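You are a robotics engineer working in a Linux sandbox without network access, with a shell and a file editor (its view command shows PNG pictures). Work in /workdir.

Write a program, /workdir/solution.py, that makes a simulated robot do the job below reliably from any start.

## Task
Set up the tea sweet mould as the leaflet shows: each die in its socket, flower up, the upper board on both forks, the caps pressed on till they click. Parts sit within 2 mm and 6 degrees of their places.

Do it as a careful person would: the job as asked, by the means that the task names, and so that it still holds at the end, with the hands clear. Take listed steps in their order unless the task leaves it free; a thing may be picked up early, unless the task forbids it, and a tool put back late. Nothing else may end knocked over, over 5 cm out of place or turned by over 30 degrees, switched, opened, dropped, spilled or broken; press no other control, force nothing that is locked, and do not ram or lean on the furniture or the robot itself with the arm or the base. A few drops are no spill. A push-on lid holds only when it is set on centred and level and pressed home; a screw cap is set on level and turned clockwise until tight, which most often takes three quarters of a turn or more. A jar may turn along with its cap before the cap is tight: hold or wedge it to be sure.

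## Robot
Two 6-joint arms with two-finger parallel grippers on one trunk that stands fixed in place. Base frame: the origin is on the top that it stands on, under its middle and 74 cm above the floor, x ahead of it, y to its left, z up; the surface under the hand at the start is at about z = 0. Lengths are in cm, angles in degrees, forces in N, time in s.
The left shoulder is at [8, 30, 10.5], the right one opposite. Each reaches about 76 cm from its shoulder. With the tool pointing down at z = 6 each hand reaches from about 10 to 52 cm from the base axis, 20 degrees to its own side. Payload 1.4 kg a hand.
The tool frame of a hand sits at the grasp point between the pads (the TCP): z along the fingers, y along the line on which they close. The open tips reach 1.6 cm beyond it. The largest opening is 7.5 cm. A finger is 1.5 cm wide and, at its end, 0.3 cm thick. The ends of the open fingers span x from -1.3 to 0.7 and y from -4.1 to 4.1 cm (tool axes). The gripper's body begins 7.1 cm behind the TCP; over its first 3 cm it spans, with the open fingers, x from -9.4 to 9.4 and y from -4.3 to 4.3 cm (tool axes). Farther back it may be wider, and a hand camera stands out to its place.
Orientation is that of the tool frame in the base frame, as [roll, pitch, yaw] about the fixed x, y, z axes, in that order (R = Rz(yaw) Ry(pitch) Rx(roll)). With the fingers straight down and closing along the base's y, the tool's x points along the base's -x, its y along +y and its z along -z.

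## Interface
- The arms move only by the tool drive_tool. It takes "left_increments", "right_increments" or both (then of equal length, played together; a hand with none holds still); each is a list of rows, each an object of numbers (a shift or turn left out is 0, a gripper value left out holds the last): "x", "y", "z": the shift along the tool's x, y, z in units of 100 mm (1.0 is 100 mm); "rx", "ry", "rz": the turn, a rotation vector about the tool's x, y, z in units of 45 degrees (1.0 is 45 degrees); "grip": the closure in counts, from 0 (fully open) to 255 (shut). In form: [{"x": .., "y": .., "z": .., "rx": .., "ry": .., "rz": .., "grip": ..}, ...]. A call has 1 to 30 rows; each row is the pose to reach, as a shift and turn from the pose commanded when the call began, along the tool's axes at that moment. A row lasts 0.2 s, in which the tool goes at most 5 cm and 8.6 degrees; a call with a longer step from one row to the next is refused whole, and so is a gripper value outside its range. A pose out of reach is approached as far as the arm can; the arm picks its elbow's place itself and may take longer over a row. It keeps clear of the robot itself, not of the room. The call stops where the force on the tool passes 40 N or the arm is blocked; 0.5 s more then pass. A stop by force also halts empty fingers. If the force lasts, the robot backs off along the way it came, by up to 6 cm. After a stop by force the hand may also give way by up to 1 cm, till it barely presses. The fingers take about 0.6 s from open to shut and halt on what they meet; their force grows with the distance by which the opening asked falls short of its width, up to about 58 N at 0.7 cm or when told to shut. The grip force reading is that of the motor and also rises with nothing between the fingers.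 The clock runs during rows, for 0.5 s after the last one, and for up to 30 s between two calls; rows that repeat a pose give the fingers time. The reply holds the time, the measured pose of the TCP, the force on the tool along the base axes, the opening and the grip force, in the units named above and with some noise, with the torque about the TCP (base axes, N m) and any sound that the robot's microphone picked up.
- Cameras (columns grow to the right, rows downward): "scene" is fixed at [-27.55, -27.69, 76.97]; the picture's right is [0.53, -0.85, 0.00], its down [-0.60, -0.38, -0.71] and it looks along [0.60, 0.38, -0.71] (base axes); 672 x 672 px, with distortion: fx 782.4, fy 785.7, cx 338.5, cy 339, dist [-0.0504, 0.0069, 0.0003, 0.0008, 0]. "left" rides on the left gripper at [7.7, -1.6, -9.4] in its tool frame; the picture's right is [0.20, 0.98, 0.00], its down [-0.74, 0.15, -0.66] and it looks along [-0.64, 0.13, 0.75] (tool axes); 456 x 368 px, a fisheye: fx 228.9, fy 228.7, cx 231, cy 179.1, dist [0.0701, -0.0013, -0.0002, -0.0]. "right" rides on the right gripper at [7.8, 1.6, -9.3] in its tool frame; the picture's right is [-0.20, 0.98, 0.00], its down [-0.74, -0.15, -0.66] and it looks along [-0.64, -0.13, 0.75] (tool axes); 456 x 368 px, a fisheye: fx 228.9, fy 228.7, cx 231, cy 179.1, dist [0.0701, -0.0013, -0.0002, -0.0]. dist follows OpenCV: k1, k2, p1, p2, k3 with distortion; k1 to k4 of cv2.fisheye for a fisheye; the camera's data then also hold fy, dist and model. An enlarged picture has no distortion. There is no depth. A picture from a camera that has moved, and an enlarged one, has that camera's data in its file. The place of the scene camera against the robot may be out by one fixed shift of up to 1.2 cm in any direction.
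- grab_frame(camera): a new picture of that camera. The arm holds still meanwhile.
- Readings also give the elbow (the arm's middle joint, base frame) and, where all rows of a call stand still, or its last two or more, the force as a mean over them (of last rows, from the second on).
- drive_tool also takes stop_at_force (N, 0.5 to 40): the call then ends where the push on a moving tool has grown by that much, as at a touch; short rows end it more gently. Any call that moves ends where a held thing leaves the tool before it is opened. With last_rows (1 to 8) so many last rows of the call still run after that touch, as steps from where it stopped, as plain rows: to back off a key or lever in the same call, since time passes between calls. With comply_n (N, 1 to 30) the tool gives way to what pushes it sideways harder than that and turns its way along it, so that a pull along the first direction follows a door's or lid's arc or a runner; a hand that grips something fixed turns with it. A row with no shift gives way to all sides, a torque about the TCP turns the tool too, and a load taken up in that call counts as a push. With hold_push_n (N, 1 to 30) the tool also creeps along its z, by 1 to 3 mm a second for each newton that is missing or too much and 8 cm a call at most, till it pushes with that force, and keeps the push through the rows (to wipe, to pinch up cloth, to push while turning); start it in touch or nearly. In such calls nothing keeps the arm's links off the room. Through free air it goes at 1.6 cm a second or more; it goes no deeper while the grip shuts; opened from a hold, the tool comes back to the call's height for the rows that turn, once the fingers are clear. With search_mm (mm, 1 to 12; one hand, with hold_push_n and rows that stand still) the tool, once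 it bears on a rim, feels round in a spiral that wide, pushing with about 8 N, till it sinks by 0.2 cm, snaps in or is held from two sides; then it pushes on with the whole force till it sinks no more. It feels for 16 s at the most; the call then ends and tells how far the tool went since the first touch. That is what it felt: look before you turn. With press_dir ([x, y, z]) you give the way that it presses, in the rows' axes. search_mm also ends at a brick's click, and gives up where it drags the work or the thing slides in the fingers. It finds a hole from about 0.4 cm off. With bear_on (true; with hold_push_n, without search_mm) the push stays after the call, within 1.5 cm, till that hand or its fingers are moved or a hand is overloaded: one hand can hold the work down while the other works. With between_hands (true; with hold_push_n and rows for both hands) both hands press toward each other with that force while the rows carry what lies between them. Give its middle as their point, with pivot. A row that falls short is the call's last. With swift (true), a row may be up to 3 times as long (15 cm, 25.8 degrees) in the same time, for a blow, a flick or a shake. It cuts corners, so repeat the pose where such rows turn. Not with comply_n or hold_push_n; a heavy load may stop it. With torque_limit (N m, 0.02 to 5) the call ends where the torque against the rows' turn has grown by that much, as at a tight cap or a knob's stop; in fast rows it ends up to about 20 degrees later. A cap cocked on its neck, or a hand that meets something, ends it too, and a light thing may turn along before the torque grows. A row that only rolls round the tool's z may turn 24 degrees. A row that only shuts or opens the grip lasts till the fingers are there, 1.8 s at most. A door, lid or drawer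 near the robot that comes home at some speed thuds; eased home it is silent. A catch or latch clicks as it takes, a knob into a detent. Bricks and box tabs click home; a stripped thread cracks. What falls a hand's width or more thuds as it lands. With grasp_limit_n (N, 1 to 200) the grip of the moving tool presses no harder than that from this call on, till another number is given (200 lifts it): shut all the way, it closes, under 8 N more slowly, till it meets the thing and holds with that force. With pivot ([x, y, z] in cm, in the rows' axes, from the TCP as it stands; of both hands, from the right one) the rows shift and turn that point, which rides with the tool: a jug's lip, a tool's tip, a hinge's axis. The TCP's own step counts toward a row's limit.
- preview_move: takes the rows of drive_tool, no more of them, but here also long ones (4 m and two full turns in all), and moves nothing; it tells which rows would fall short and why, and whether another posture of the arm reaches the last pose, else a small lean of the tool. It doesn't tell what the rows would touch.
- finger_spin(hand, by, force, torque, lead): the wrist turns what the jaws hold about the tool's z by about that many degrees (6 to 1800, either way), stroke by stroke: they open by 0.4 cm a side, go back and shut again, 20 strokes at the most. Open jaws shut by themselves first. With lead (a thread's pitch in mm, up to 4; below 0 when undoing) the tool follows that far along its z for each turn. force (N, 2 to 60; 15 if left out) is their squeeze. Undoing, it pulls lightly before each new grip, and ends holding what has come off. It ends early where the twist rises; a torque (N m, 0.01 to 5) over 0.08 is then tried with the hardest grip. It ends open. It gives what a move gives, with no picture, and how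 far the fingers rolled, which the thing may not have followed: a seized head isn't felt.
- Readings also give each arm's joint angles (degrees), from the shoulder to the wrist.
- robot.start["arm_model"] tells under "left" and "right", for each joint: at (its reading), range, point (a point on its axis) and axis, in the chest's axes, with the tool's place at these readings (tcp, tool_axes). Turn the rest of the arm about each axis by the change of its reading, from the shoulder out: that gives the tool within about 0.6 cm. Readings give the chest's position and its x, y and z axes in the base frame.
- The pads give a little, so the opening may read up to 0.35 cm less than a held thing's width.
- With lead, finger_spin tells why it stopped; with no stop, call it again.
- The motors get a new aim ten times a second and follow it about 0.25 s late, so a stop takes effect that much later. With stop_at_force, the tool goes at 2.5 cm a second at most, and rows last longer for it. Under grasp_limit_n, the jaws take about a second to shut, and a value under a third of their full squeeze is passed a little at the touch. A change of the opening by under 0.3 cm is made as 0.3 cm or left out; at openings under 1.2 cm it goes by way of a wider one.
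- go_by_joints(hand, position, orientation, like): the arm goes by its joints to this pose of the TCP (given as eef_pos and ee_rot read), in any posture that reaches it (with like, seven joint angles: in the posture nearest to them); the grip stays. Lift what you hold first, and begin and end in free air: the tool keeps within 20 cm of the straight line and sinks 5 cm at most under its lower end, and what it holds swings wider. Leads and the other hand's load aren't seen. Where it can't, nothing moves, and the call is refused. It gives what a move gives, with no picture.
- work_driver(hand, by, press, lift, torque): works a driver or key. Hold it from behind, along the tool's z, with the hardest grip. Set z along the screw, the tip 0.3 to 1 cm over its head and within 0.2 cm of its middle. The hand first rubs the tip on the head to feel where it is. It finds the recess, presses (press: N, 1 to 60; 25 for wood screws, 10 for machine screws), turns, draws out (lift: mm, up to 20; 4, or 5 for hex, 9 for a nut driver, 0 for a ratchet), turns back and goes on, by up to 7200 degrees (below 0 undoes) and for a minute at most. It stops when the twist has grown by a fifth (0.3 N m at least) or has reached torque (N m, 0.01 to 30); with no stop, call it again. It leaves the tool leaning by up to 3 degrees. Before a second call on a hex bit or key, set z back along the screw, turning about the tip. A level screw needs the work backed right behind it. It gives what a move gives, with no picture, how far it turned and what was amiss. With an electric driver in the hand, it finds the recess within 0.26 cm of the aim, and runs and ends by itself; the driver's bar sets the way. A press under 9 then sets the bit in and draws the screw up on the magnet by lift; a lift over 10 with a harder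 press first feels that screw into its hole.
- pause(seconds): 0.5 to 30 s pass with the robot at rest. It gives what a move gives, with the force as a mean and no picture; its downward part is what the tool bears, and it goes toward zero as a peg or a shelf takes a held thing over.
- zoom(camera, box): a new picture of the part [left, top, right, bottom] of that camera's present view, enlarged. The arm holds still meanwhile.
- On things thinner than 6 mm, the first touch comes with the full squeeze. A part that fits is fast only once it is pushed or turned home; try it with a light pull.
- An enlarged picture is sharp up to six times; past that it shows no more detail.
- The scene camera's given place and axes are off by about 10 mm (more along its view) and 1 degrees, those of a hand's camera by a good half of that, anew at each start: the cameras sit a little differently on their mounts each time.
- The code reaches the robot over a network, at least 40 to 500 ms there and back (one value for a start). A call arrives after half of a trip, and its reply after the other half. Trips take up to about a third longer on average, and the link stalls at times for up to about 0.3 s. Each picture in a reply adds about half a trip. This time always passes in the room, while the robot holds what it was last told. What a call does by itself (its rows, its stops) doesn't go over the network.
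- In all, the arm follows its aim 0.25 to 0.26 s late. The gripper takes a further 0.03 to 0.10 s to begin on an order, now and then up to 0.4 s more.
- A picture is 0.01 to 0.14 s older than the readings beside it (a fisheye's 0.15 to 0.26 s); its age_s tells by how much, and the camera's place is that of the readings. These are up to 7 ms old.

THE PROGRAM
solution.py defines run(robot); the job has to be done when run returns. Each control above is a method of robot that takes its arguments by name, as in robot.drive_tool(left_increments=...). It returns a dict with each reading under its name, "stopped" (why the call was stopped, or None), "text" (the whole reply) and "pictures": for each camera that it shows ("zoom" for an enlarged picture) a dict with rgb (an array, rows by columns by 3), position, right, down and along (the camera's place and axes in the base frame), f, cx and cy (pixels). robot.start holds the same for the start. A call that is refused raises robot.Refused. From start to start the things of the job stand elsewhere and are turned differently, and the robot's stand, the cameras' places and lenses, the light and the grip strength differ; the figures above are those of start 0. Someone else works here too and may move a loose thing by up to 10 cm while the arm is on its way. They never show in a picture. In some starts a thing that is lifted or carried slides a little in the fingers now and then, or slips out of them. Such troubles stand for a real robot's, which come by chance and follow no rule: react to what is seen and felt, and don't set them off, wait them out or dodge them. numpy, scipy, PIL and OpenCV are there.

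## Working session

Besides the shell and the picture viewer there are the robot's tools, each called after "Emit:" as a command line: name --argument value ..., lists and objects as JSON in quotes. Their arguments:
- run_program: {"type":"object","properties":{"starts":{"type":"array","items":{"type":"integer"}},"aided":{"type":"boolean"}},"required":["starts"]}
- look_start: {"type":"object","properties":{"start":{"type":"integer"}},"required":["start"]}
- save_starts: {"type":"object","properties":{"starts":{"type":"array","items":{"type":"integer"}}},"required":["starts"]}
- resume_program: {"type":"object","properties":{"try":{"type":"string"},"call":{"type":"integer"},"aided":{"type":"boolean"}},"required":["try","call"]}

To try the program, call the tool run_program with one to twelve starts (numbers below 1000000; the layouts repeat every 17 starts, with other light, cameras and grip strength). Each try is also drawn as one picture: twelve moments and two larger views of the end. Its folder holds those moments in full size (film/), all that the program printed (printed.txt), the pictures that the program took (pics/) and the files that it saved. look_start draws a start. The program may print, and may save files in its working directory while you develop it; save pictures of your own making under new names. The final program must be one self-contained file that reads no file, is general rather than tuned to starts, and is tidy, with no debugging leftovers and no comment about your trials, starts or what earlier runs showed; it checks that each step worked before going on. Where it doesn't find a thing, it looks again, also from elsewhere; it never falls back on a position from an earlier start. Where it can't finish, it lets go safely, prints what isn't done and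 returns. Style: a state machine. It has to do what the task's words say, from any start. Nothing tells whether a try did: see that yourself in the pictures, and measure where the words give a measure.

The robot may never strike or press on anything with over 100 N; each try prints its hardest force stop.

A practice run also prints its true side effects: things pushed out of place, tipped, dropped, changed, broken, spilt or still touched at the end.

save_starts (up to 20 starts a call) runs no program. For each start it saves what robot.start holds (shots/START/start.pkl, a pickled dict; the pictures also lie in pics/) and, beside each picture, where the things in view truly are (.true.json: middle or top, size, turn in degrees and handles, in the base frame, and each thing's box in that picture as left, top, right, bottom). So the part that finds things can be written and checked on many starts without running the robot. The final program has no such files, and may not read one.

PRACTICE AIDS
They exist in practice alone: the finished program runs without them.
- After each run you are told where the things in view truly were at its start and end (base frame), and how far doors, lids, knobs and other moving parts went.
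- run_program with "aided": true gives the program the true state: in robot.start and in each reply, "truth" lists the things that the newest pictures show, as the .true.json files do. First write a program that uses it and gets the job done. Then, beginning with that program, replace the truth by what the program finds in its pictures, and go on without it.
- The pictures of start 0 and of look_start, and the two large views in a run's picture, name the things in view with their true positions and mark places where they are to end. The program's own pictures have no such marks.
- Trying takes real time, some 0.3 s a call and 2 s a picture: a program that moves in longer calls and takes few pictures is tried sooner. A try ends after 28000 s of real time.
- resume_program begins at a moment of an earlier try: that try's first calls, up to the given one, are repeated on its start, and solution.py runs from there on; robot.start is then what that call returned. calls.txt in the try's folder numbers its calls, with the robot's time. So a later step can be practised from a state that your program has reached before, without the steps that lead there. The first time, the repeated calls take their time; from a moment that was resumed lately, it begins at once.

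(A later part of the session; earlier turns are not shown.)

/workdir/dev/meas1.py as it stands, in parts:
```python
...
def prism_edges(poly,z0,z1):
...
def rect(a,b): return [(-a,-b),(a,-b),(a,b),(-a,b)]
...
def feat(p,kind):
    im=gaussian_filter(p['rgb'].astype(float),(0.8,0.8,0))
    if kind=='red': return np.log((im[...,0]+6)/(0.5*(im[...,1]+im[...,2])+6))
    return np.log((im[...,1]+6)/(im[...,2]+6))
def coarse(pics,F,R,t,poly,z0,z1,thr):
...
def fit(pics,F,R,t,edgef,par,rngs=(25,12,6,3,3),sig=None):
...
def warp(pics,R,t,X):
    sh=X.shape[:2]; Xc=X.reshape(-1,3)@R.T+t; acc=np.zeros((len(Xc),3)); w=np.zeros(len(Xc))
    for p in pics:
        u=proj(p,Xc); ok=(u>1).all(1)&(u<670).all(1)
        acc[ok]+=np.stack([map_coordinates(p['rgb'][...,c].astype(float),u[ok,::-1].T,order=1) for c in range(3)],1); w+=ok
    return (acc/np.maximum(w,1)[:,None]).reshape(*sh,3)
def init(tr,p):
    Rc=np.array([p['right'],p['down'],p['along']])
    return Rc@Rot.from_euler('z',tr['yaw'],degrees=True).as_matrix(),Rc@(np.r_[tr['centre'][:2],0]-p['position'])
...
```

View /tmp/a.png

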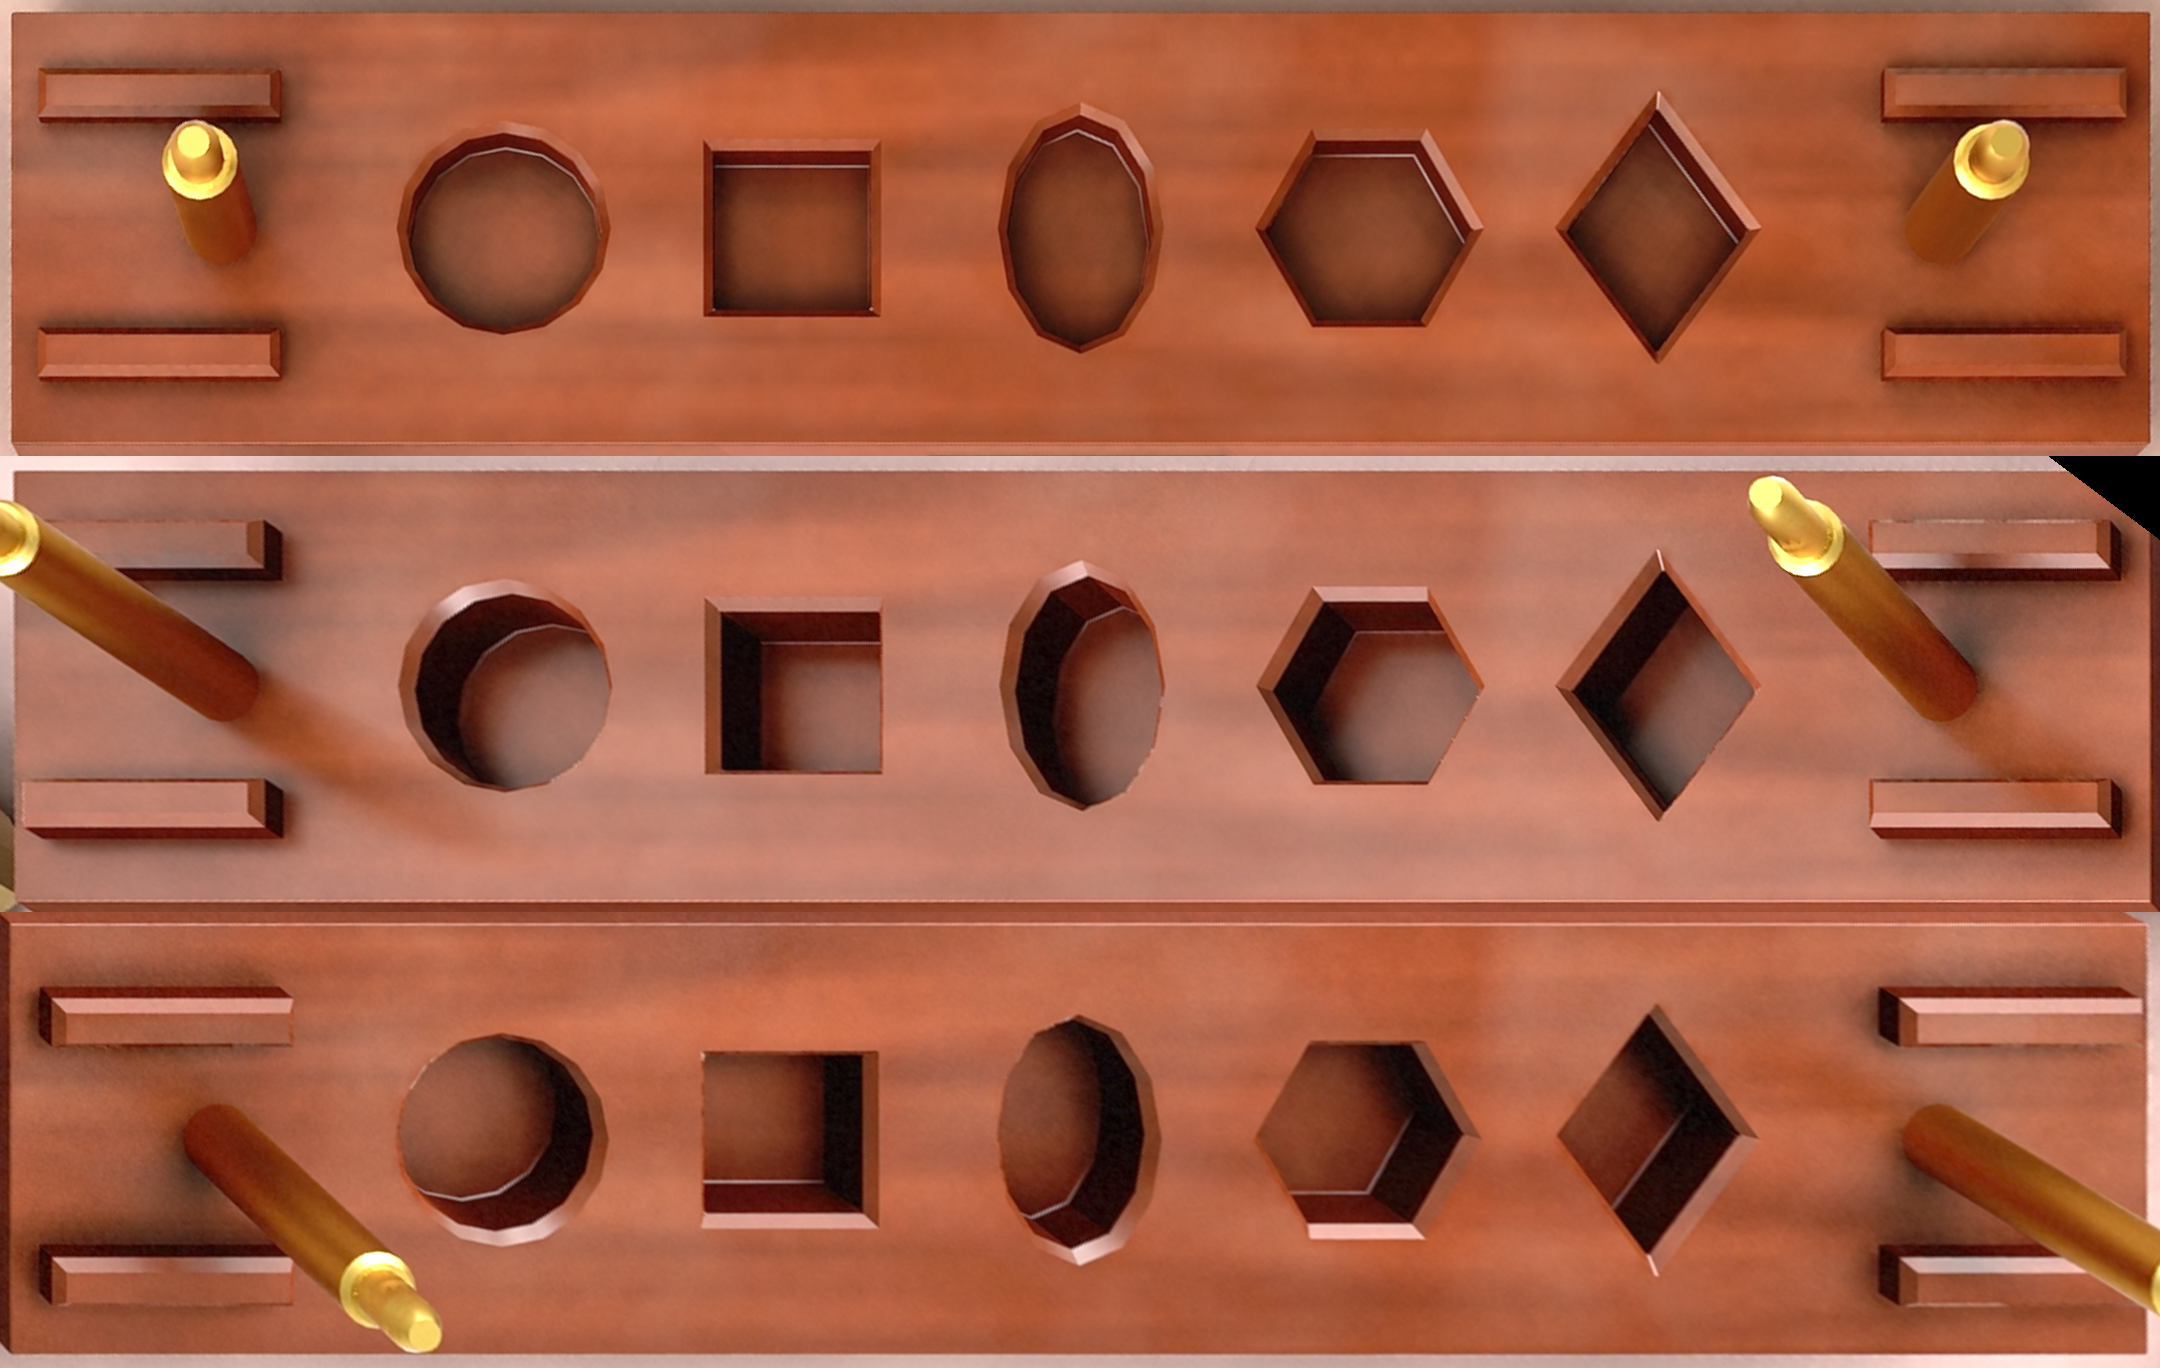

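View /tmp/b.png

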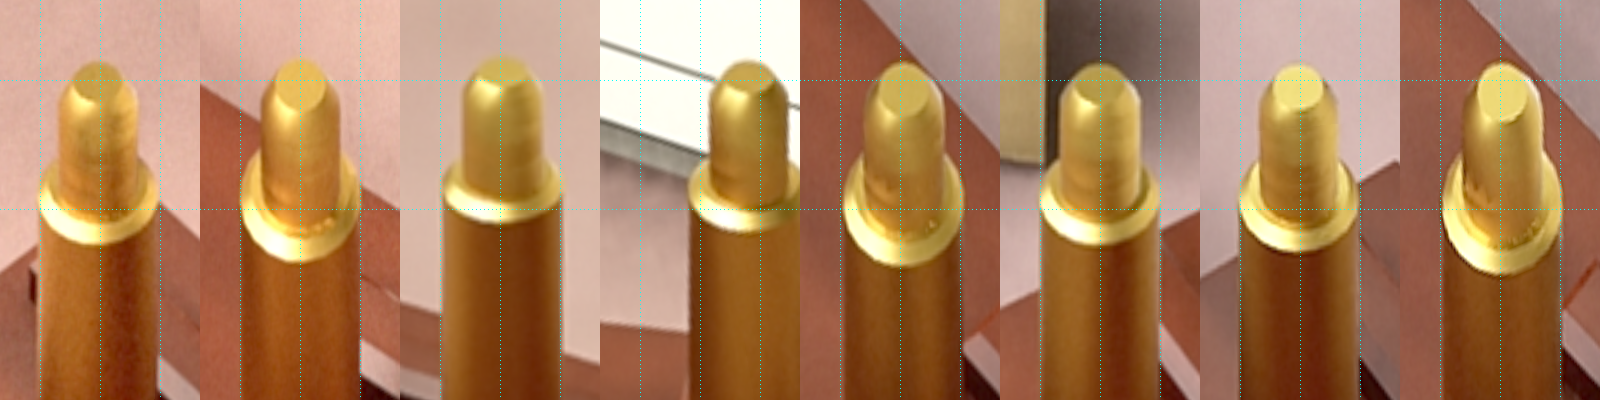

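```bash
cd /workdir; cat > dev/meas3.py <<'EOF'
from meas1 import *
import json
def ngon(n,a,b,ph=0): return [(a*np.cos(ph+2*np.pi*i/n),b*np.sin(ph+2*np.pi*i/n)) for i in range(n)]
SH={'round':(ngon(16,1.6,1.6),4),'square':(rect(1.3,1.3),4),'oval':(ngon(12,1.2,1.9),4),'hexagonal':(ngon(6,1.7,1.7),4),'diamond':(ngon(4,1.5,2),4),'spacer':(rect(3.1,1.7),1.6)}
fits=pickle.load(open('/tmp/fits.pkl','rb'))
k=60; rows=[]; side=[]
for s in (3,9,0):
    Z=pickle.load(open(f'runs/004_start{s}/zooms.pkl','rb')); row=[]; srow=[]
    tl=[t for t,p in Z if t['name'].startswith('lower')][0]; _,Rl,tl_=fits[s,'lower']
    for nm,(poly,h) in SH.items():
        L=[(t,p) for t,p in Z if t['name'].startswith(nm)]
        w=2.2 if nm!='spacer' else 3.4
        if not L: row.append(np.zeros((int(4.4*k),int(2*w*k),3))); srow.append(np.zeros((int(6*k),int(2*w*k),3))); continue
        tr,p=L[-1]; F=[feat(p,'y')]
        R,t=init(tr,p); t=coarse([p],F,R,t,poly,0,h,.3)
        R,t,_,e=fit([p],F,R,t,lambda q:prism_edges(poly,0,h),[],rngs=(10,5,3,3))
        gx,gy=np.meshgrid((np.arange(int(2*w*k))-w*k)/k,-(np.arange(int(4.4*k))-2.2*k)/k)
        im=warp([p],R,t,np.dstack([gx,gy,gx*0+h])); im=np.ascontiguousarray(im)
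        for q in poly: cv2.circle(im,(int((q[0]+w)*k),int((2.2-q[1])*k)),2,(0,255,255),-1)
        row.append(im)
    rows.append(np.hstack(row))
cv2.imwrite('/tmp/a.png',np.vstack(rows).astype(np.uint8)[...,::-1])
im=cv2.imread('runs/003_start13/pics/008_zoom.png')
src=np.float32([[87,281],[522,441],[495,522],[66,360]]); dst=(np.float32([[-17.8,-3.6],[17.8,-3.6],[17.8,3.6],[-17.8,3.6]])+[20,4.5])*40
a=cv2.warpPerspective(im,cv2.getPerspectiveTransform(src,np.float32(dst)),(1600,360),flags=cv2.INTER_CUBIC)
for x in (-19,-17.8,-16,-14.3,14.3,16,17.8,19): a[::3,int((x+20)*40)]=(255,255,0)
pics,R,t=fits[3,'upper']
gx,gy=np.meshgrid(np.arange(-20*40,20*40)/40,-np.arange(-3.2*40,3.2*40)/40)
b=np.clip(255*(warp(pics,R,t,np.dstack([gx,gy,gx*0+2.4]))/150)**.7,0,255).astype(np.uint8)[...,::-1]
pics,R,t=fits[9,'upper']
c=np.clip(255*(warp(pics,R,t,np.dstack([gx,gy,gx*0+2.4]))/150)**.6,0,255).astype(np.uint8)[...,::-1]
caps=[]
for s in (0,5,9,12):
    for t,p in pickle.load(open(f'runs/004_start{s}/zooms.pkl','rb')):
        if 'cap' in t['name']:
            f=feat(p,'red')>1.0; n,lab,st,ce=cv2.connectedComponentsWithStats(f.astype(np.uint8))
            j=1+np.argmin([np.hypot(*(ce[i]-336))+(1e3 if st[i,4]<1500 else 0) for i in range(1,n)])
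            caps.append(cv2.getRectSubPix(p['rgb'],(200,200),tuple(ce[j]))[...,::-1])
cv2.imwrite('/tmp/b.png',np.vstack([a,b,c,np.hstack(caps)]))
EOF
python3 dev/meas3.py
```

```text
(no output)
```

View /tmp/a.png

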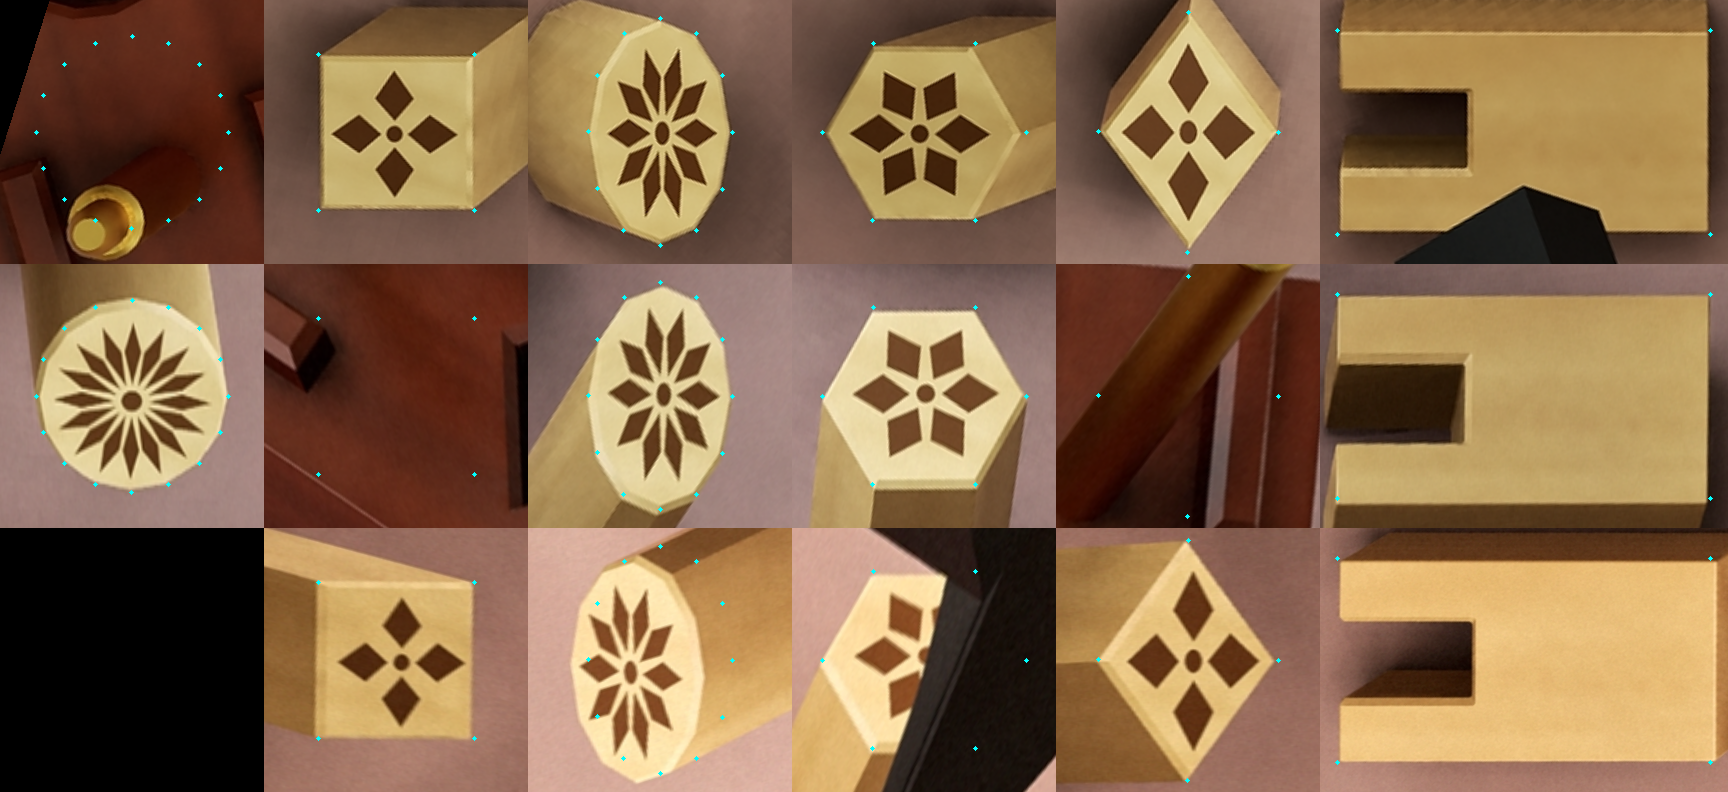

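View /tmp/b.png

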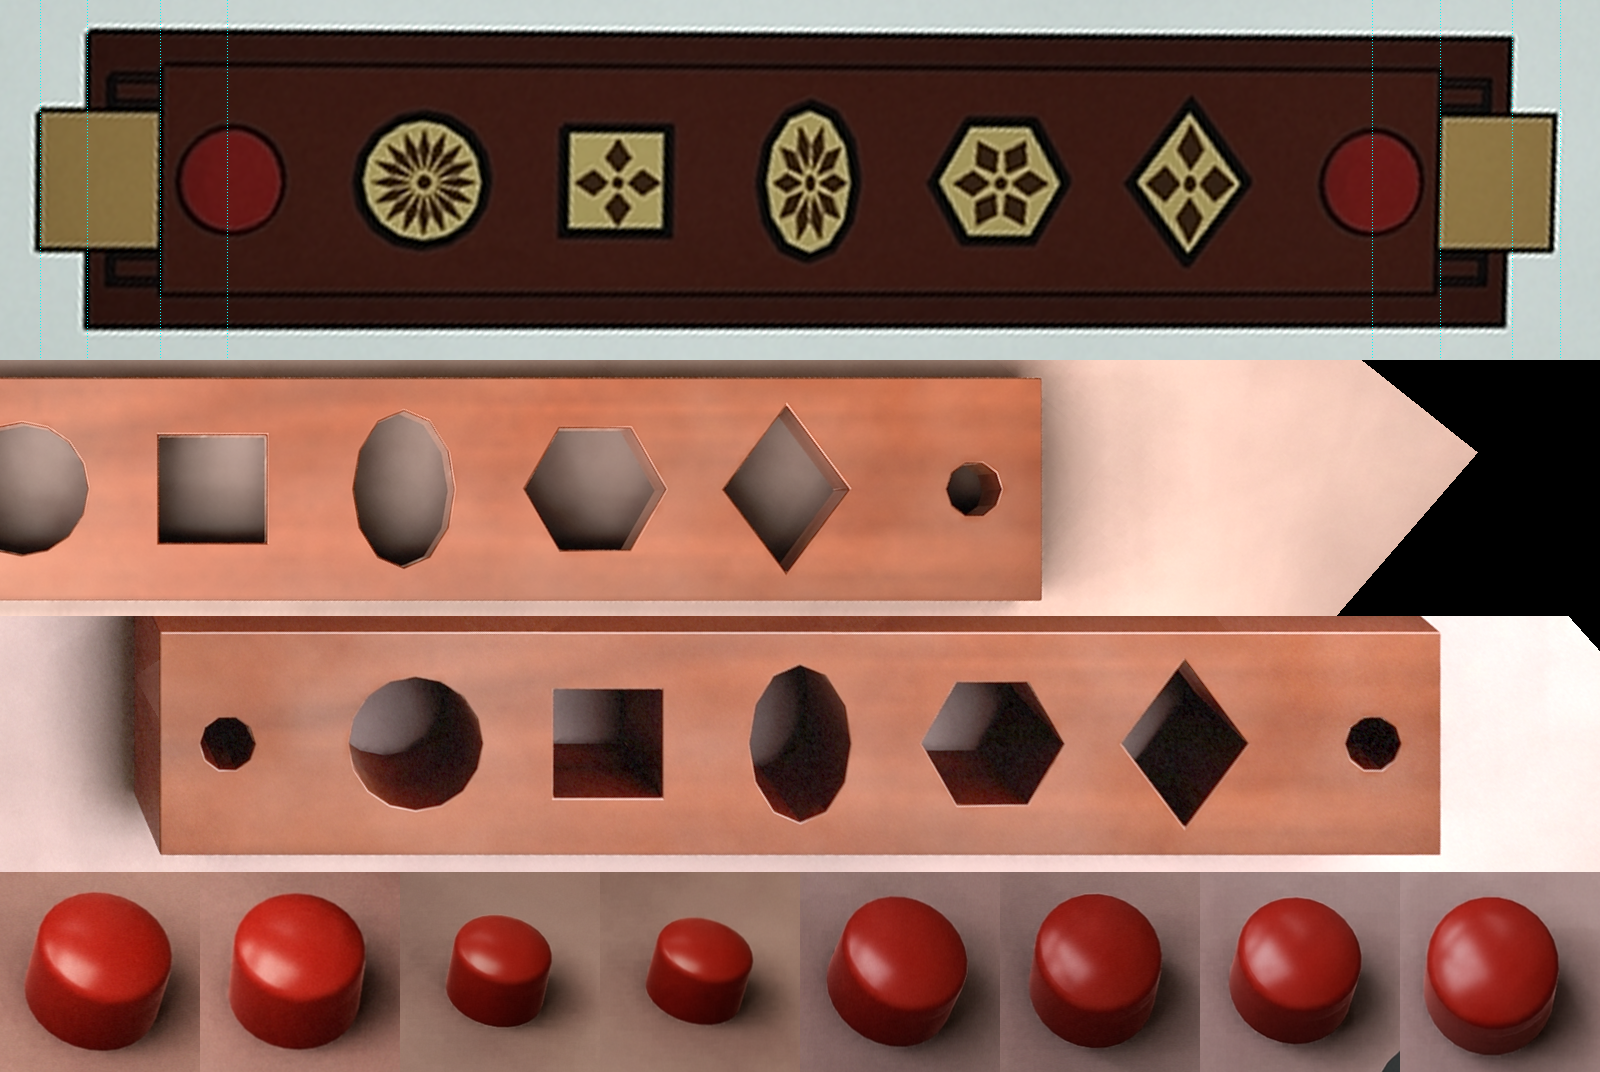

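```bash
mkdir -p /workdir/parts; cd /workdir; cat > parts/a_kin.py <<'EOF'
"""Assembles the tea sweet mould: five dies, two forks, the upper board and two caps.

Lengths are in cm and angles in radians. A pose is a 4 x 4 matrix.
"""
import math

import cv2
import numpy as np
from scipy.ndimage import map_coordinates
from scipy.spatial import ConvexHull
from scipy.spatial.transform import Rotation

DEG = math.pi / 180


# ---------------------------------------------------------------- poses

def pose(position=(0, 0, 0), rotation=None):
    T = np.eye(4)
    T[:3, 3] = position
    if rotation is not None:
        T[:3, :3] = rotation
    return T


def shift(x=0.0, y=0.0, z=0.0):
    return pose((x, y, z))


def turn(axis, angle):
    """A turn about the x, y or z axis."""
    i, j = {'x': (1, 2), 'y': (2, 0), 'z': (0, 1)}[axis]
    T = np.eye(4)
    T[i, i] = T[j, j] = math.cos(angle)
    T[j, i] = math.sin(angle)
    T[i, j] = -T[j, i]
    return T


def flat_pose(x, y, yaw, z=0.0):
    return shift(x, y, z) @ turn('z', yaw)


def inv(T):
    return pose(-T[:3, :3].T @ T[:3, 3], T[:3, :3].T)


def apply(T, points):
    return np.asarray(points, float) @ T[:3, :3].T + T[:3, 3]


def rotvec(R):
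    return Rotation.from_matrix(R[:3, :3]).as_rotvec()


def rotmat(vector):
    return cv2.Rodrigues(np.asarray(vector, float))[0]


def twist(T):
    """The shift and rotation vector of a pose."""
    return np.r_[T[:3, 3], rotvec(T)]


def from_twist(x):
    return pose(x[:3], rotmat(x[3:]))


def blend(A, B, share):
    """The pose that lies this share of the way from A to B."""
    return A @ from_twist(twist(inv(A) @ B) * share)


def yaw_of(T):
    return math.atan2(T[1, 0] - T[0, 1], T[0, 0] + T[1, 1])


def tilt_of(T):
    return math.acos(np.clip(T[2, 2], -1, 1))


def wrap(angle, period=2 * math.pi):
    return (angle + period / 2) % period - period / 2


def norm(vector):
    return float(np.linalg.norm(vector))


# ---------------------------------------------------------------- kinematics

HANDS = ('left', 'right')
SIDE = {'left': 1, 'right': -1}
SHOULDER = (2.0, 10.5)
UPPER_ARM = 26.4
FOREARM = (-6.0, 24.5)
WRIST = 7.4
WRIST_TO_TCP = np.array([4.39, 0.0, 16.63])


def arm_base(hand):
    return np.array([6.0, 30.0 * SIDE[hand], 0.0])


def joint_limits(hand):
    swing = (-173, 148) if hand == 'left' else (-148, 173)
    return np.array([swing, (-88, 118), (2, 175), (-88, 88), (-88, 88), (-118, 118)]).T * DEG


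def link_poses(hand, q):
    """Poses of the shoulder, elbow, forearm's end, wrist and tool at joint angles q."""
    shoulder = pose(arm_base(hand)) @ turn('z', q[0]) @ shift(SHOULDER[0], 0, SHOULDER[1]) @ turn('y', q[1])
    elbow = shoulder @ shift(z=UPPER_ARM) @ turn('y', q[2])
    end = elbow @ shift(FOREARM[0], 0, FOREARM[1]) @ turn('y', q[3])
    wrist = end @ shift(z=WRIST) @ turn('x', q[4])
    return shoulder, elbow, end, wrist, wrist @ turn('z', q[5]) @ pose(WRIST_TO_TCP)


def tool_pose(hand, q):
    return link_poses(hand, q)[-1]


def solve_joints(hand, T):
    """Joint angles (elbow up, limits not checked) for a tool pose, or None beyond the arm's length."""
    wrist = T[:3, 3] - T[:3, :3] @ WRIST_TO_TCP - arm_base(hand)
    swing = math.atan2(wrist[1], wrist[0])
    R = turn('z', -swing)[:3, :3] @ T[:3, :3]
    pitch = math.atan2(R[0, 2], R[2, 2]) % (2 * math.pi)
    out = math.hypot(wrist[0], wrist[1]) - WRIST * math.sin(pitch) - SHOULDER[0]
    up = wrist[2] - WRIST * math.cos(pitch) - SHOULDER[1]
    forearm = math.hypot(*FOREARM)
    cosine = (out * out + up * up - UPPER_ARM ** 2 - forearm ** 2) / (2 * UPPER_ARM * forearm)
    if abs(cosine) >= 1:
        return None
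    bend = math.acos(cosine)
    lean = math.atan2(out, up) - math.atan2(forearm * math.sin(bend), UPPER_ARM + forearm * cosine)
    elbow = bend - math.atan2(*FOREARM)
    return np.array([swing, lean, elbow, pitch - lean - elbow,
                     -math.asin(np.clip(R[1, 2], -1, 1)), math.atan2(R[1, 0], R[1, 1])])


EOF
cat > dev/exp_common.py <<'EOF'
import pickle
def read_pose(r,h): return pose(r[h+'_eef_pos'],Rotation.from_euler('xyz',r[h+'_ee_rot'],degrees=True).as_matrix())
class A:
    def __init__(s,robot,h,log): s.r=robot; s.h=h; s.log=log; s.cmd=read_pose(robot.start,h)
    def rec(s,tag,r,**k):
        s.last=r; s.log.append(dict(tag=tag,hand=s.h,cmd=s.cmd.copy(),reply={a:b for a,b in r.items() if a!='pictures'},**k)); return r
    def joints(s,T):
        r=s.r.go_by_joints(hand=s.h,position=list(T[:3,3]),orientation=list(Rotation.from_matrix(T[:3,:3]).as_euler('xyz',degrees=True)))
        s.cmd=T.copy(); return s.rec('joints',r)
    def rows(s,Ts,tag='rows',grip=None,**k):
        rows=[]
        for T in Ts:
            x=twist(inv(s.cmd)@T); d=dict(zip(('x','y','z','rx','ry','rz'),map(float,np.r_[x[:3]/10,x[3:]/(45*DEG)])))
            if grip is not None: d['grip']=grip
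            rows.append(d)
        r=s.r.drive_tool(**{s.h+'_increments':rows},**k); s.cmd=Ts[-1].copy(); return s.rec(tag,r)
    def line(s,T,tag='line',step=2,hold=1,**k):
        x=twist(inv(s.cmd)@T); n=int(max(1,np.ceil(norm(x[:3])/step),np.ceil(norm(x[3:])/(7*DEG))))
        return s.rows([blend(s.cmd,T,(i+1)/n) for i in range(n)]+[T]*hold,tag,**k)
    def pic(s,box=None,cam=None):
        cam=cam or s.h
        r=s.r.grab_frame(camera=cam) if box is None else s.r.zoom(camera=cam,box=box)
        p=list(r['pictures'].values())[0]; s.log[-1].setdefault('pics',[]).append(p); s.log[-1]['truth']=r.get('truth'); return p
def down(x,y,z,yaw=0,tilt=0): return shift(x,y,z)@turn('z',yaw*DEG)@turn('y',(180-tilt)*DEG)
EOF
cat > dev/exp1.py <<'EOF'
def run(robot):
    log=[]; a=A(robot,'left',log)
    b=[t for t in robot.start['truth'] if t['name'].startswith('lower')][0]
    yaw=wrap((b['yaw']+90)*DEG,math.pi)/DEG
    c=np.array(b['centre'][:2])+6*np.array([-math.sin(yaw*DEG),math.cos(yaw*DEG)])
    a.line(shift(z=2)@a.cmd)
    T=down(c[0],c[1],12,yaw,12)
    a.line(T); a.joints(T); a.pic()
    T=down(c[0],c[1],8,yaw,0)
    a.line(T); a.pic()
    for ax in range(3):
        for d in [1,2,3,4,5,6,5,4,3,2,1,0,-1,-2,-3,0]:
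            v=np.zeros(3); v[ax]=d*.15
            a.rows([pose(v)@T]*2,'step%d'%ax); a.pic()
    rng=np.random.default_rng(0)
    for k in range(10):
        v=rng.uniform(-.3,.3,3); G=pose(v)@T; q=solve_joints('left',G)
        amp=np.array([.8,.8,.8,2,2,2])*DEG
        Ts=[tool_pose('left',q+amp*(-1)**(i//2)*(1-i//2/7)) for i in range(14)]+[G]
        a.rows(Ts,'dither'); a.pic()
    pickle.dump(log,open('log.pkl','wb'))
EOF
cat parts/a_kin.py dev/exp_common.py dev/exp1.py > solution.py
```

```text
(no output)
```

Emit:
run_program --starts '[0,11]' --aided true

```text
start 0: the program ran to its end; ended at 124 s after 122 calls; force stops 0; side effects: none; picture: runs/005_start0/film.png
truly, at the start (base frame, cm): lower die board middle [36.4, 7.1, 4.3], turned -102.0 degrees; square sweet die middle [51.2, 18.8, 2.0], turned 46.0 degrees; oval sweet die middle [31.9, 42.2, 2.0], turned -160.0 degrees; hexagonal sweet die middle [48.1, 42.9, 2.0], turned -21.0 degrees; diamond sweet die middle [46.9, 10.8, 2.0], turned 26.0 degrees; upper cup board middle [19.7, 16.1, 1.2], turned 61.0 degrees; spacer fork middle [16.2, -25.1, 0.8], turned -48.0 degrees; spacer fork middle [13.9, -11.3, 0.8], turned 168.0 degrees; red post cap middle [29.0, -18.8, 1.1], turned 150.0 degrees; red post cap middle [25.1, -7.0, 1.1], turned -135.0 degrees; sweet mould leaflet middle [64.8, 2.7, 13.3], turned -106.0 degrees
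truly, at the end (base frame, cm): lower die board middle [36.4, 7.1, 4.3], turned -102.0 degrees; square sweet die middle [51.2, 18.8, 2.0], turned 46.0 degrees; oval sweet die middle [31.9, 42.2, 2.0], turned -160.0 degrees; hexagonal sweet die middle [48.1, 42.9, 2.0], turned -21.0 degrees; diamond sweet die middle [46.9, 10.8, 2.0], turned 26.0 degrees; upper cup board middle [19.7, 16.1, 1.2], turned 61.0 degrees; spacer fork middle [16.2, -25.1, 0.8], turned -48.0 degrees; spacer fork middle [13.9, -11.3, 0.8], turned 168.0 degrees; red post cap middle [29.0, -18.8, 1.1], turned 150.0 degrees; red post cap middle [25.1, -7.0, 1.1], turned -135.0 degrees; sweet mould leaflet middle [64.8, 2.7, 13.3], turned -106.0 degrees

start 11: the program ran to its end; ended at 103 s after 122 calls; force stops 0; side effects: none; picture: runs/005_start11/film.png
truly, at the start (base frame, cm): lower die board middle [35.4, 1.4, 4.3], turned -95.0 degrees; round sweet die middle [14.4, 35.1, 2.0], turned 103.0 degrees; square sweet die middle [38.0, 25.4, 2.0], turned -75.0 degrees; oval sweet die middle [14.3, 18.8, 2.0], turned 174.0 degrees; hexagonal sweet die middle [26.5, 40.7, 2.0], turned 41.0 degrees; diamond sweet die middle [14.1, 5.4, 2.0], turned -78.0 degrees; upper cup board middle [26.6, 1.3, 1.2], turned -95.0 degrees; spacer fork middle [45.9, 4.7, 0.8], turned 99.0 degrees; spacer fork middle [40.9, -22.6, 0.8], turned 46.0 degrees; red post cap middle [26.9, -19.8, 1.1], turned 143.0 degrees; red post cap middle [24.6, -31.5, 1.1], turned 75.0 degrees; sweet mould leaflet middle [61.9, -0.9, 13.3], turned -102.0 degrees
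truly, at the end (base frame, cm): lower die board middle [35.4, 1.4, 4.3], turned -95.0 degrees; round sweet die middle [14.4, 35.1, 2.0], turned 103.0 degrees; square sweet die middle [38.0, 25.4, 2.0], turned -75.0 degrees; hexagonal sweet die middle [26.5, 40.7, 2.0], turned 41.0 degrees; diamond sweet die middle [14.1, 5.4, 2.0], turned -78.0 degrees; upper cup board middle [26.6, 1.3, 1.2], turned -95.0 degrees; spacer fork middle [45.9, 4.7, 0.8], turned 99.0 degrees; spacer fork middle [40.9, -22.6, 0.8], turned 46.0 degrees; red post cap middle [26.9, -19.8, 1.1], turned 143.0 degrees; red post cap middle [24.6, -31.5, 1.1], turned 75.0 degrees; sweet mould leaflet middle [61.9, -0.9, 13.3], turned -102.0 degrees
```

```bash
cd /workdir; cat > dev/an1.py <<'EOF'
import sys,pickle
exec(open('parts/a_kin.py').read()); exec(open('dev/exp_common.py').read())
np.set_printoptions(precision=2,suppress=True,linewidth=200,floatmode='fixed',sign=' ')
L=pickle.load(open(sys.argv[1]+'/log.pkl','rb'))
T0=L[3]['cmd']
for e in L:
    h=e['hand'];r=e['reply'];M=read_pose(r,h)
    qc=solve_joints(h,e['cmd']);qm=np.array(r[h+'_joint angles'])[[0,1,3,4,5,6]]-[0,0,0,0,90,0]; qm*=[-1,1,1,1,-1,-1] if h=='left' else 1
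    print(e['tag'][:6].ljust(6),(e['cmd'][:3,3]-T0[:3,3])*10,(M[:3,3]-T0[:3,3])*10,qm-qc/DEG,np.array(r[h+'_contact_force']).round(0).astype(int))
print(qc/DEG,solve_joints(h,M)/DEG,qm)
cv2.imwrite('/tmp/a.png',np.hstack([L[2]['pics'][0]['rgb'],L[3]['pics'][0]['rgb']])[...,::-1])
EOF
python3 dev/an1.py runs/005_start0
```

```text
line   [  19.33  167.01   56.90] [  18.03  166.91   55.40] [ 0.02 -0.35  0.95 -0.50 -0.01  0.02] [ 0 -1 -1]
line   [  0.00   0.00  40.00] [-1.47  0.31 41.70] [ 0.02 -0.05 -0.32  0.63  0.27 -0.11] [ 2  0  1]
joints [  0.00   0.00  40.00] [-0.87  0.31 41.50] [ 0.02 -0.05 -0.32  0.53  0.07 -0.11] [ 1  0  2]
line   [ 0.00  0.00  0.00] [-1.47 -0.89  0.80] [-0.27 -0.37  0.41 -0.14 -0.30 -0.37] [-2  1 -1]
step0  [ 1.50  0.00  0.00] [ 0.33 -0.79  0.60] [-0.26 -0.20  0.20 -0.00 -0.30 -0.36] [-4  2 -1]
step0  [ 3.00  0.00  0.00] [ 1.93 -0.09  1.00] [-0.26 -0.33  0.30 -0.08 -0.30 -0.36] [-2  1 -1]
step0  [ 4.50  0.00  0.00] [ 4.13 -0.99  1.40] [-0.25 -0.15 -0.10  0.15 -0.30 -0.35] [-2  1 -1]
step0  [ 6.00  0.00  0.00] [ 4.23 -0.59  0.50] [-0.35 -0.28  0.41 -0.13 -0.30 -0.45] [-1  0 -1]
step0  [ 7.50  0.00  0.00] [ 5.93 -0.59 -0.20] [-0.34 -0.32  0.52 -0.20 -0.30 -0.44] [ 0  1  0]
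step0  [ 9.00  0.00  0.00] [ 8.13 -0.79  0.60] [-0.23 -0.15  0.14 -0.09 -0.30 -0.43] [-2  0  0]
step0  [ 7.50  0.00  0.00] [ 8.03 -0.99  0.60] [-0.24  0.08 -0.28  0.10 -0.30 -0.34] [ 0  0  0]
step0  [ 6.00  0.00  0.00] [ 5.73  0.11 -1.90] [-0.15  0.42 -0.19  0.17 -0.30 -0.25] [ 2  0  1]
step0  [ 4.50  0.00  0.00] [ 3.83  0.61 -2.30] [-0.05  0.45  0.00  0.15 -0.30 -0.15] [ 1 -1  0]
step0  [ 3.00  0.00  0.00] [ 2.53  0.61 -1.60] [-0.06  0.37 -0.10  0.22 -0.30 -0.06] [ 1  0  1]
step0  [ 1.50  0.00  0.00] [ 1.53  0.81 -2.00] [-0.06  0.40 -0.20  0.20 -0.30  0.04] [ 2  0  1]
step0  [ 0.00  0.00  0.00] [ 1.23  0.61 -2.20] [ 0.03  0.73 -0.49  0.26 -0.30  0.03] [ 1  0  0]
step0  [-1.50  0.00  0.00] [-0.97  1.41 -1.80] [ 0.03  0.45 -0.18  0.23 -0.30  0.03] [ 1  0  0]
step0  [-3.00  0.00  0.00] [-1.17  1.21 -1.80] [ 0.12  0.77 -0.66  0.39 -0.30  0.02] [ 2 -1  0]
step0  [-4.50  0.00  0.00] [-3.77  0.71 -1.10] [ 0.02  0.59 -0.54  0.45 -0.30 -0.08] [ 2 -1  1]
step0  [ 0.00  0.00  0.00] [-0.87  0.31  1.00] [-0.17 -0.17  0.11  0.06 -0.30 -0.27] [-2  1  1]
step1  [ 0.00  1.50  0.00] [-0.47  1.21  0.90] [-0.16 -0.01 -0.13  0.15 -0.30 -0.36] [-2  0  0]
step1  [ 0.00  3.00  0.00] [-0.57  1.11  0.80] [-0.35  0.05 -0.37  0.23 -0.30 -0.55] [ 1  0  0]
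step1  [ 0.00  4.50  0.00] [-0.57  2.81  0.20] [-0.35  0.20 -0.41  0.31 -0.30 -0.45] [ 1 -1  0]
step1  [ 0.00  6.00  0.00] [ 0.63  4.91  0.20] [-0.24  0.36 -0.65  0.39 -0.30 -0.34] [ 1  1  1]
step1  [ 0.00  7.50  0.00] [ 0.03  7.01 -0.60] [-0.23  0.52 -0.58  0.47 -0.30 -0.33] [ 2 -1  0]
step1  [ 0.00  9.00  0.00] [-0.27  8.71 -1.20] [-0.13  0.47 -0.41  0.44 -0.40 -0.23] [ 1 -1  0]
step1  [ 0.00  7.50  0.00] [-0.87  8.11 -1.30] [-0.13  0.32 -0.18  0.37 -0.30 -0.13] [-1  0  0]
step1  [ 0.00  6.00  0.00] [-0.67  7.21 -1.00] [-0.04  0.26 -0.05  0.29 -0.30  0.06] [-2  0  0]
step1  [ 0.00  4.50  0.00] [-0.47  6.51 -0.20] [ 0.05  0.10 -0.01  0.21 -0.30  0.05] [-1  1 -1]
step1  [ 0.00  3.00  0.00] [-0.27  4.21  0.40] [ 0.05 -0.05  0.03  0.13 -0.30 -0.05] [-1  0  0]
step1  [ 0.00  1.50  0.00] [-0.37  2.91  0.10] [ 0.04 -0.11  0.17  0.05 -0.30  0.04] [-2  1 -1]
step1  [ 0.00  0.00  0.00] [-0.17  1.61  0.80] [ 0.03 -0.17  0.11  0.06 -0.30  0.03] [-3  1 -1]
step1  [ 0.00 -1.50  0.00] [-0.07 -0.39 -0.10] [ 0.02 -0.04  0.16 -0.02 -0.30 -0.08] [-1  1 -1]
step1  [ 0.00 -3.00  0.00] [-0.37 -1.09 -0.10] [ 0.11 -0.20  0.41 -0.11 -0.30  0.01] [-1  1  0]
step1  [ 0.00 -4.50  0.00] [-0.07 -2.89  0.00] [ 0.10 -0.17  0.26 -0.09 -0.30  0.00] [-1  0 -1]
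step1  [ 0.00  0.00  0.00] [ 0.63 -1.69 -0.10] [-0.27  0.33 -0.39  0.16 -0.30 -0.47] [ 1  0  0]
step2  [ 0.00  0.00  1.50] [ 0.13 -1.19  0.00] [-0.27  0.35 -0.18  0.03 -0.30 -0.47] [ 0  1 -1]
step2  [ 0.00  0.00  3.00] [-0.27 -0.99  1.20] [-0.27  0.36 -0.06  0.00 -0.30 -0.47] [-2  0 -1]
step2  [ 0.00  0.00  4.50] [-0.07 -0.99  2.00] [-0.27  0.38  0.05 -0.13 -0.30 -0.47] [ 0  1  0]
step2  [ 0.00  0.00  6.00] [-0.57 -0.49  3.90] [-0.27  0.39 -0.03  0.03 -0.30 -0.47] [ 0 -1  0]
step2  [ 0.00  0.00  7.50] [-1.17 -0.29  4.60] [-0.27  0.30  0.20 -0.00 -0.30 -0.47] [-1  1 -1]
step2  [ 0.00  0.00  9.00] [-0.87  0.01  6.00] [-0.17  0.41  0.22 -0.04 -0.30 -0.37] [ 0  0  0]
step2  [ 0.00  0.00  7.50] [-0.87 -0.09  6.00] [-0.17  0.30 -0.10  0.20 -0.30 -0.37] [ 2  0  1]
step2  [ 0.00  0.00  6.00] [-0.87 -0.39  5.90] [-0.27  0.39 -0.43  0.53 -0.30 -0.37] [ 0  0 -1]
step2  [ 0.00  0.00  4.50] [-0.87 -0.29  3.30] [-0.17  0.28 -0.15  0.27 -0.30 -0.37] [ 1 -1  0]
step2  [ 0.00  0.00  3.00] [-0.17 -0.69  3.00] [-0.17  0.26 -0.46  0.40 -0.30 -0.37] [ 1  0  0]
step2  [ 0.00  0.00  1.50] [-0.17 -0.29  1.70] [-0.17  0.35 -0.38  0.43 -0.30 -0.27] [ 2 -1  0]
step2  [ 0.00  0.00  0.00] [-0.37 -0.59 -1.10] [-0.27  0.23 -0.09  0.16 -0.30 -0.27] [ 2 -1  1]
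step2  [ 0.00  0.00 -1.50] [ 0.03 -0.19 -1.30] [-0.17  0.30 -0.40  0.29 -0.30 -0.27] [ 1 -1  1]
step2  [ 0.00  0.00 -3.00] [ 0.13 -0.29 -2.80] [-0.17  0.28 -0.40  0.32 -0.30 -0.27] [ 1 -1  1]
step2  [ 0.00  0.00 -4.50] [-0.57  0.71 -4.90] [-0.07  0.25 -0.20  0.35 -0.30 -0.17] [-3  2 -1]
step2  [ 0.00  0.00  0.00] [-0.47  0.21 -2.20] [-0.17  0.33  0.11 -0.04 -0.30 -0.17] [-1  0  0]
dither [ 0.82 -1.38 -2.75] [-0.47 -1.69 -3.10] [-0.05  0.06 -0.06  0.20  0.10 -0.15] [ 0  0  1]
dither [-2.90  1.88  2.48] [-2.37  1.91  1.30] [ 0.08  0.29 -0.12 -0.06  0.20  0.18] [ 0  0  0]
dither [ 0.64  1.38  0.26] [ 0.53  2.01  1.60] [ 0.01 -0.06 -0.15  0.31 -0.10  0.01] [-2  1  1]
dither [ 2.61  1.90 -2.98] [ 3.23  1.91 -3.20] [ 0.02  0.32 -0.45  0.23  0.00  0.12] [-1  0  0]
dither [ 2.14 -2.80  1.38] [ 2.33 -3.59  2.30] [-0.05  0.27 -0.63  0.46  0.00 -0.05] [-1  1 -1]
dither [-1.95  2.18  0.25] [-3.17  2.31  1.10] [-0.02 -0.12 -0.02  0.24  0.20 -0.02] [ 0  0  0]
dither [-1.20 -0.46 -2.83] [-1.87 -1.39 -2.30] [-0.13  0.09 -0.28  0.39 -0.10 -0.13] [-2  1  0]
dither [-2.25  1.02  0.88] [-3.47  2.21  0.00] [ 0.04 -0.27  0.59 -0.23  0.00 -0.16] [ 1  0  1]
dither [ 0.69 -0.70  2.98] [-0.57 -1.59  3.80] [-0.22 -0.26  0.18 -0.01  0.00 -0.02] [-1  0 -1]
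dither [ 2.89  1.11  0.90] [ 0.93  1.51  0.10] [ 0.01 -0.17  0.47  0.00  0.10 -0.09] [-1  1 -1]
[-26.21  29.97  76.63  73.40  -0.00 -14.21] [-26.25  29.81  77.11  73.37   0.07 -14.25] [-26.20  29.80  77.10  73.40   0.10 -14.30]
```

View /tmp/a.png

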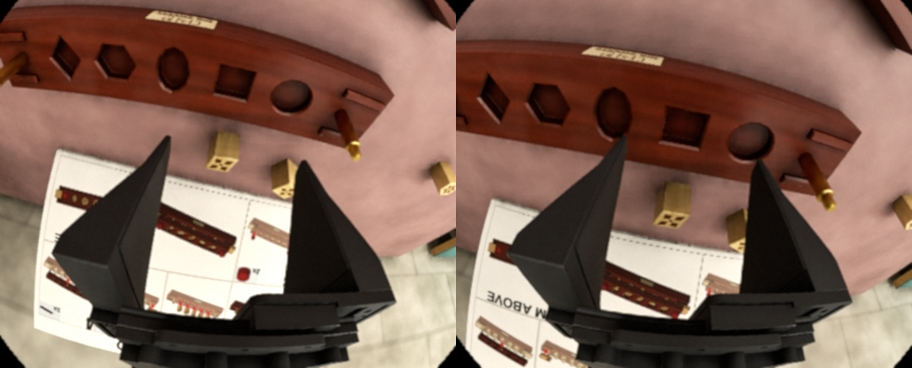

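```bash
cd /workdir; cat > dev/exp2.py <<'EOF'
import time
def run(robot):
    log=[]; a=A(robot,'left',log); b=A(robot,'right',log)
    sc=robot.start['pictures']['scene']; Rc=np.array([sc['right'],sc['down'],sc['along']])
    def shot(T):
        c=Rc@(apply(T,[0,0,-10])-sc['position']); u=sc['cx']+sc['f']*c[0]/c[2]; v=sc['cy']+sc['f']*c[1]/c[2]; w=sc['f']*17/c[2]
        a.pic([int(u-w),int(v-w),int(u+w),int(v+w)],'scene')
    for g in (0,60,120,160,190,255):
        for x in (a,b):
            x.rows([x.cmd]*4,'grip',grip=g); x.pic(); x.pic([140,100,330,290])
    P=np.array([35,45,16.]); d=P-sc['position']; d/=norm(d)
    x=np.cross([0,0,1],d); x/=norm(x); z=np.cross(x,d); z*=-np.sign(z[2]); x=-np.abs(x[0])/x[0]*x
    R=np.c_[x,np.cross(z,x),z]
    for ang,g in ((0,0),(90,0),(90,150),(90,255),(-90,0)):
        T=pose(P,R)@turn('z',ang*DEG); a.joints(T); a.rows([T]*4,'view',grip=g); shot(T)
    a.joints(down(25,45,20,45,30))
    P=np.array([18,62,45.]); z=sc['position']-P; z/=norm(z); y=np.cross([0,0,1],z); y/=norm(y)
    T=pose(P,np.c_[np.cross(y,z),y,z]); a.joints(T); a.rows([T]*2,'view',grip=0); 
    try: shot(T)
    except Exception as e: print(e)
    pickle.dump(log,open('log.pkl','wb'))
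EOF
cat parts/a_kin.py dev/exp_common.py dev/exp2.py > solution.py
```

```text
(no output)
```

Emit:
run_program --starts '[6]'

```text
start 6: the program crashed; ended at 42 s after 53 calls; force stops 0; side effects: none; picture: runs/006_start6/film.png
truly, at the start (base frame, cm): lower die board middle [40.9, 14.8, 4.3], turned -120.0 degrees; round sweet die middle [69.4, 31.5, 2.0], turned 46.0 degrees; square sweet die middle [43.8, 45.9, 2.0], turned -162.0 degrees; oval sweet die middle [52.4, 49.6, 2.0], turned 146.0 degrees; hexagonal sweet die middle [56.9, 30.0, 2.0], turned 163.0 degrees; diamond sweet die middle [45.4, 2.0, 2.0], turned 85.0 degrees; upper cup board middle [25.3, 30.3, 1.2], turned -98.0 degrees; spacer fork middle [42.8, -7.4, 0.8], turned 130.0 degrees; spacer fork middle [15.9, 4.0, 0.8], turned -54.0 degrees; red post cap middle [14.5, -18.3, 1.1], turned 31.0 degrees; red post cap middle [36.1, -17.6, 1.1], turned -40.0 degrees; sweet mould leaflet middle [65.5, 0.0, 13.3], turned -119.0 degrees
truly, at the end (base frame, cm): lower die board middle [40.9, 14.8, 4.3], turned -120.0 degrees; round sweet die middle [69.4, 31.5, 2.0], turned 46.0 degrees; square sweet die middle [43.8, 45.9, 2.0], turned -162.0 degrees; oval sweet die middle [52.4, 49.6, 2.0], turned 146.0 degrees; hexagonal sweet die middle [56.9, 30.0, 2.0], turned 163.0 degrees; diamond sweet die middle [45.4, 2.0, 2.0], turned 85.0 degrees; upper cup board middle [25.3, 30.3, 1.2], turned -98.0 degrees; spacer fork middle [42.8, -7.4, 0.8], turned 130.0 degrees; spacer fork middle [15.9, 4.0, 0.8], turned -54.0 degrees; red post cap middle [14.5, -18.3, 1.1], turned 31.0 degrees; red post cap middle [36.1, -17.6, 1.1], turned -40.0 degrees; sweet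 mould leaflet middle [65.5, 0.0, 13.3], turned -119.0 degrees
Traceback (most recent call last):
  File "solution.py", line 183, in run
    T=pose(P,np.c_[np.cross(y,z),y,z]); a.joints(T); a.rows([T]*2,'view',grip=0);
                                        ~~~~~~~~^^^
  File "solution.py", line 149, in joints
    r=s.r.go_by_joints(hand=s.h,position=list(T[:3,3]),orientation=list(Rotation.from_matrix(T[:3,:3]).as_euler('xyz',degrees=True)))
Refused: it found no way there; nothing moved
```

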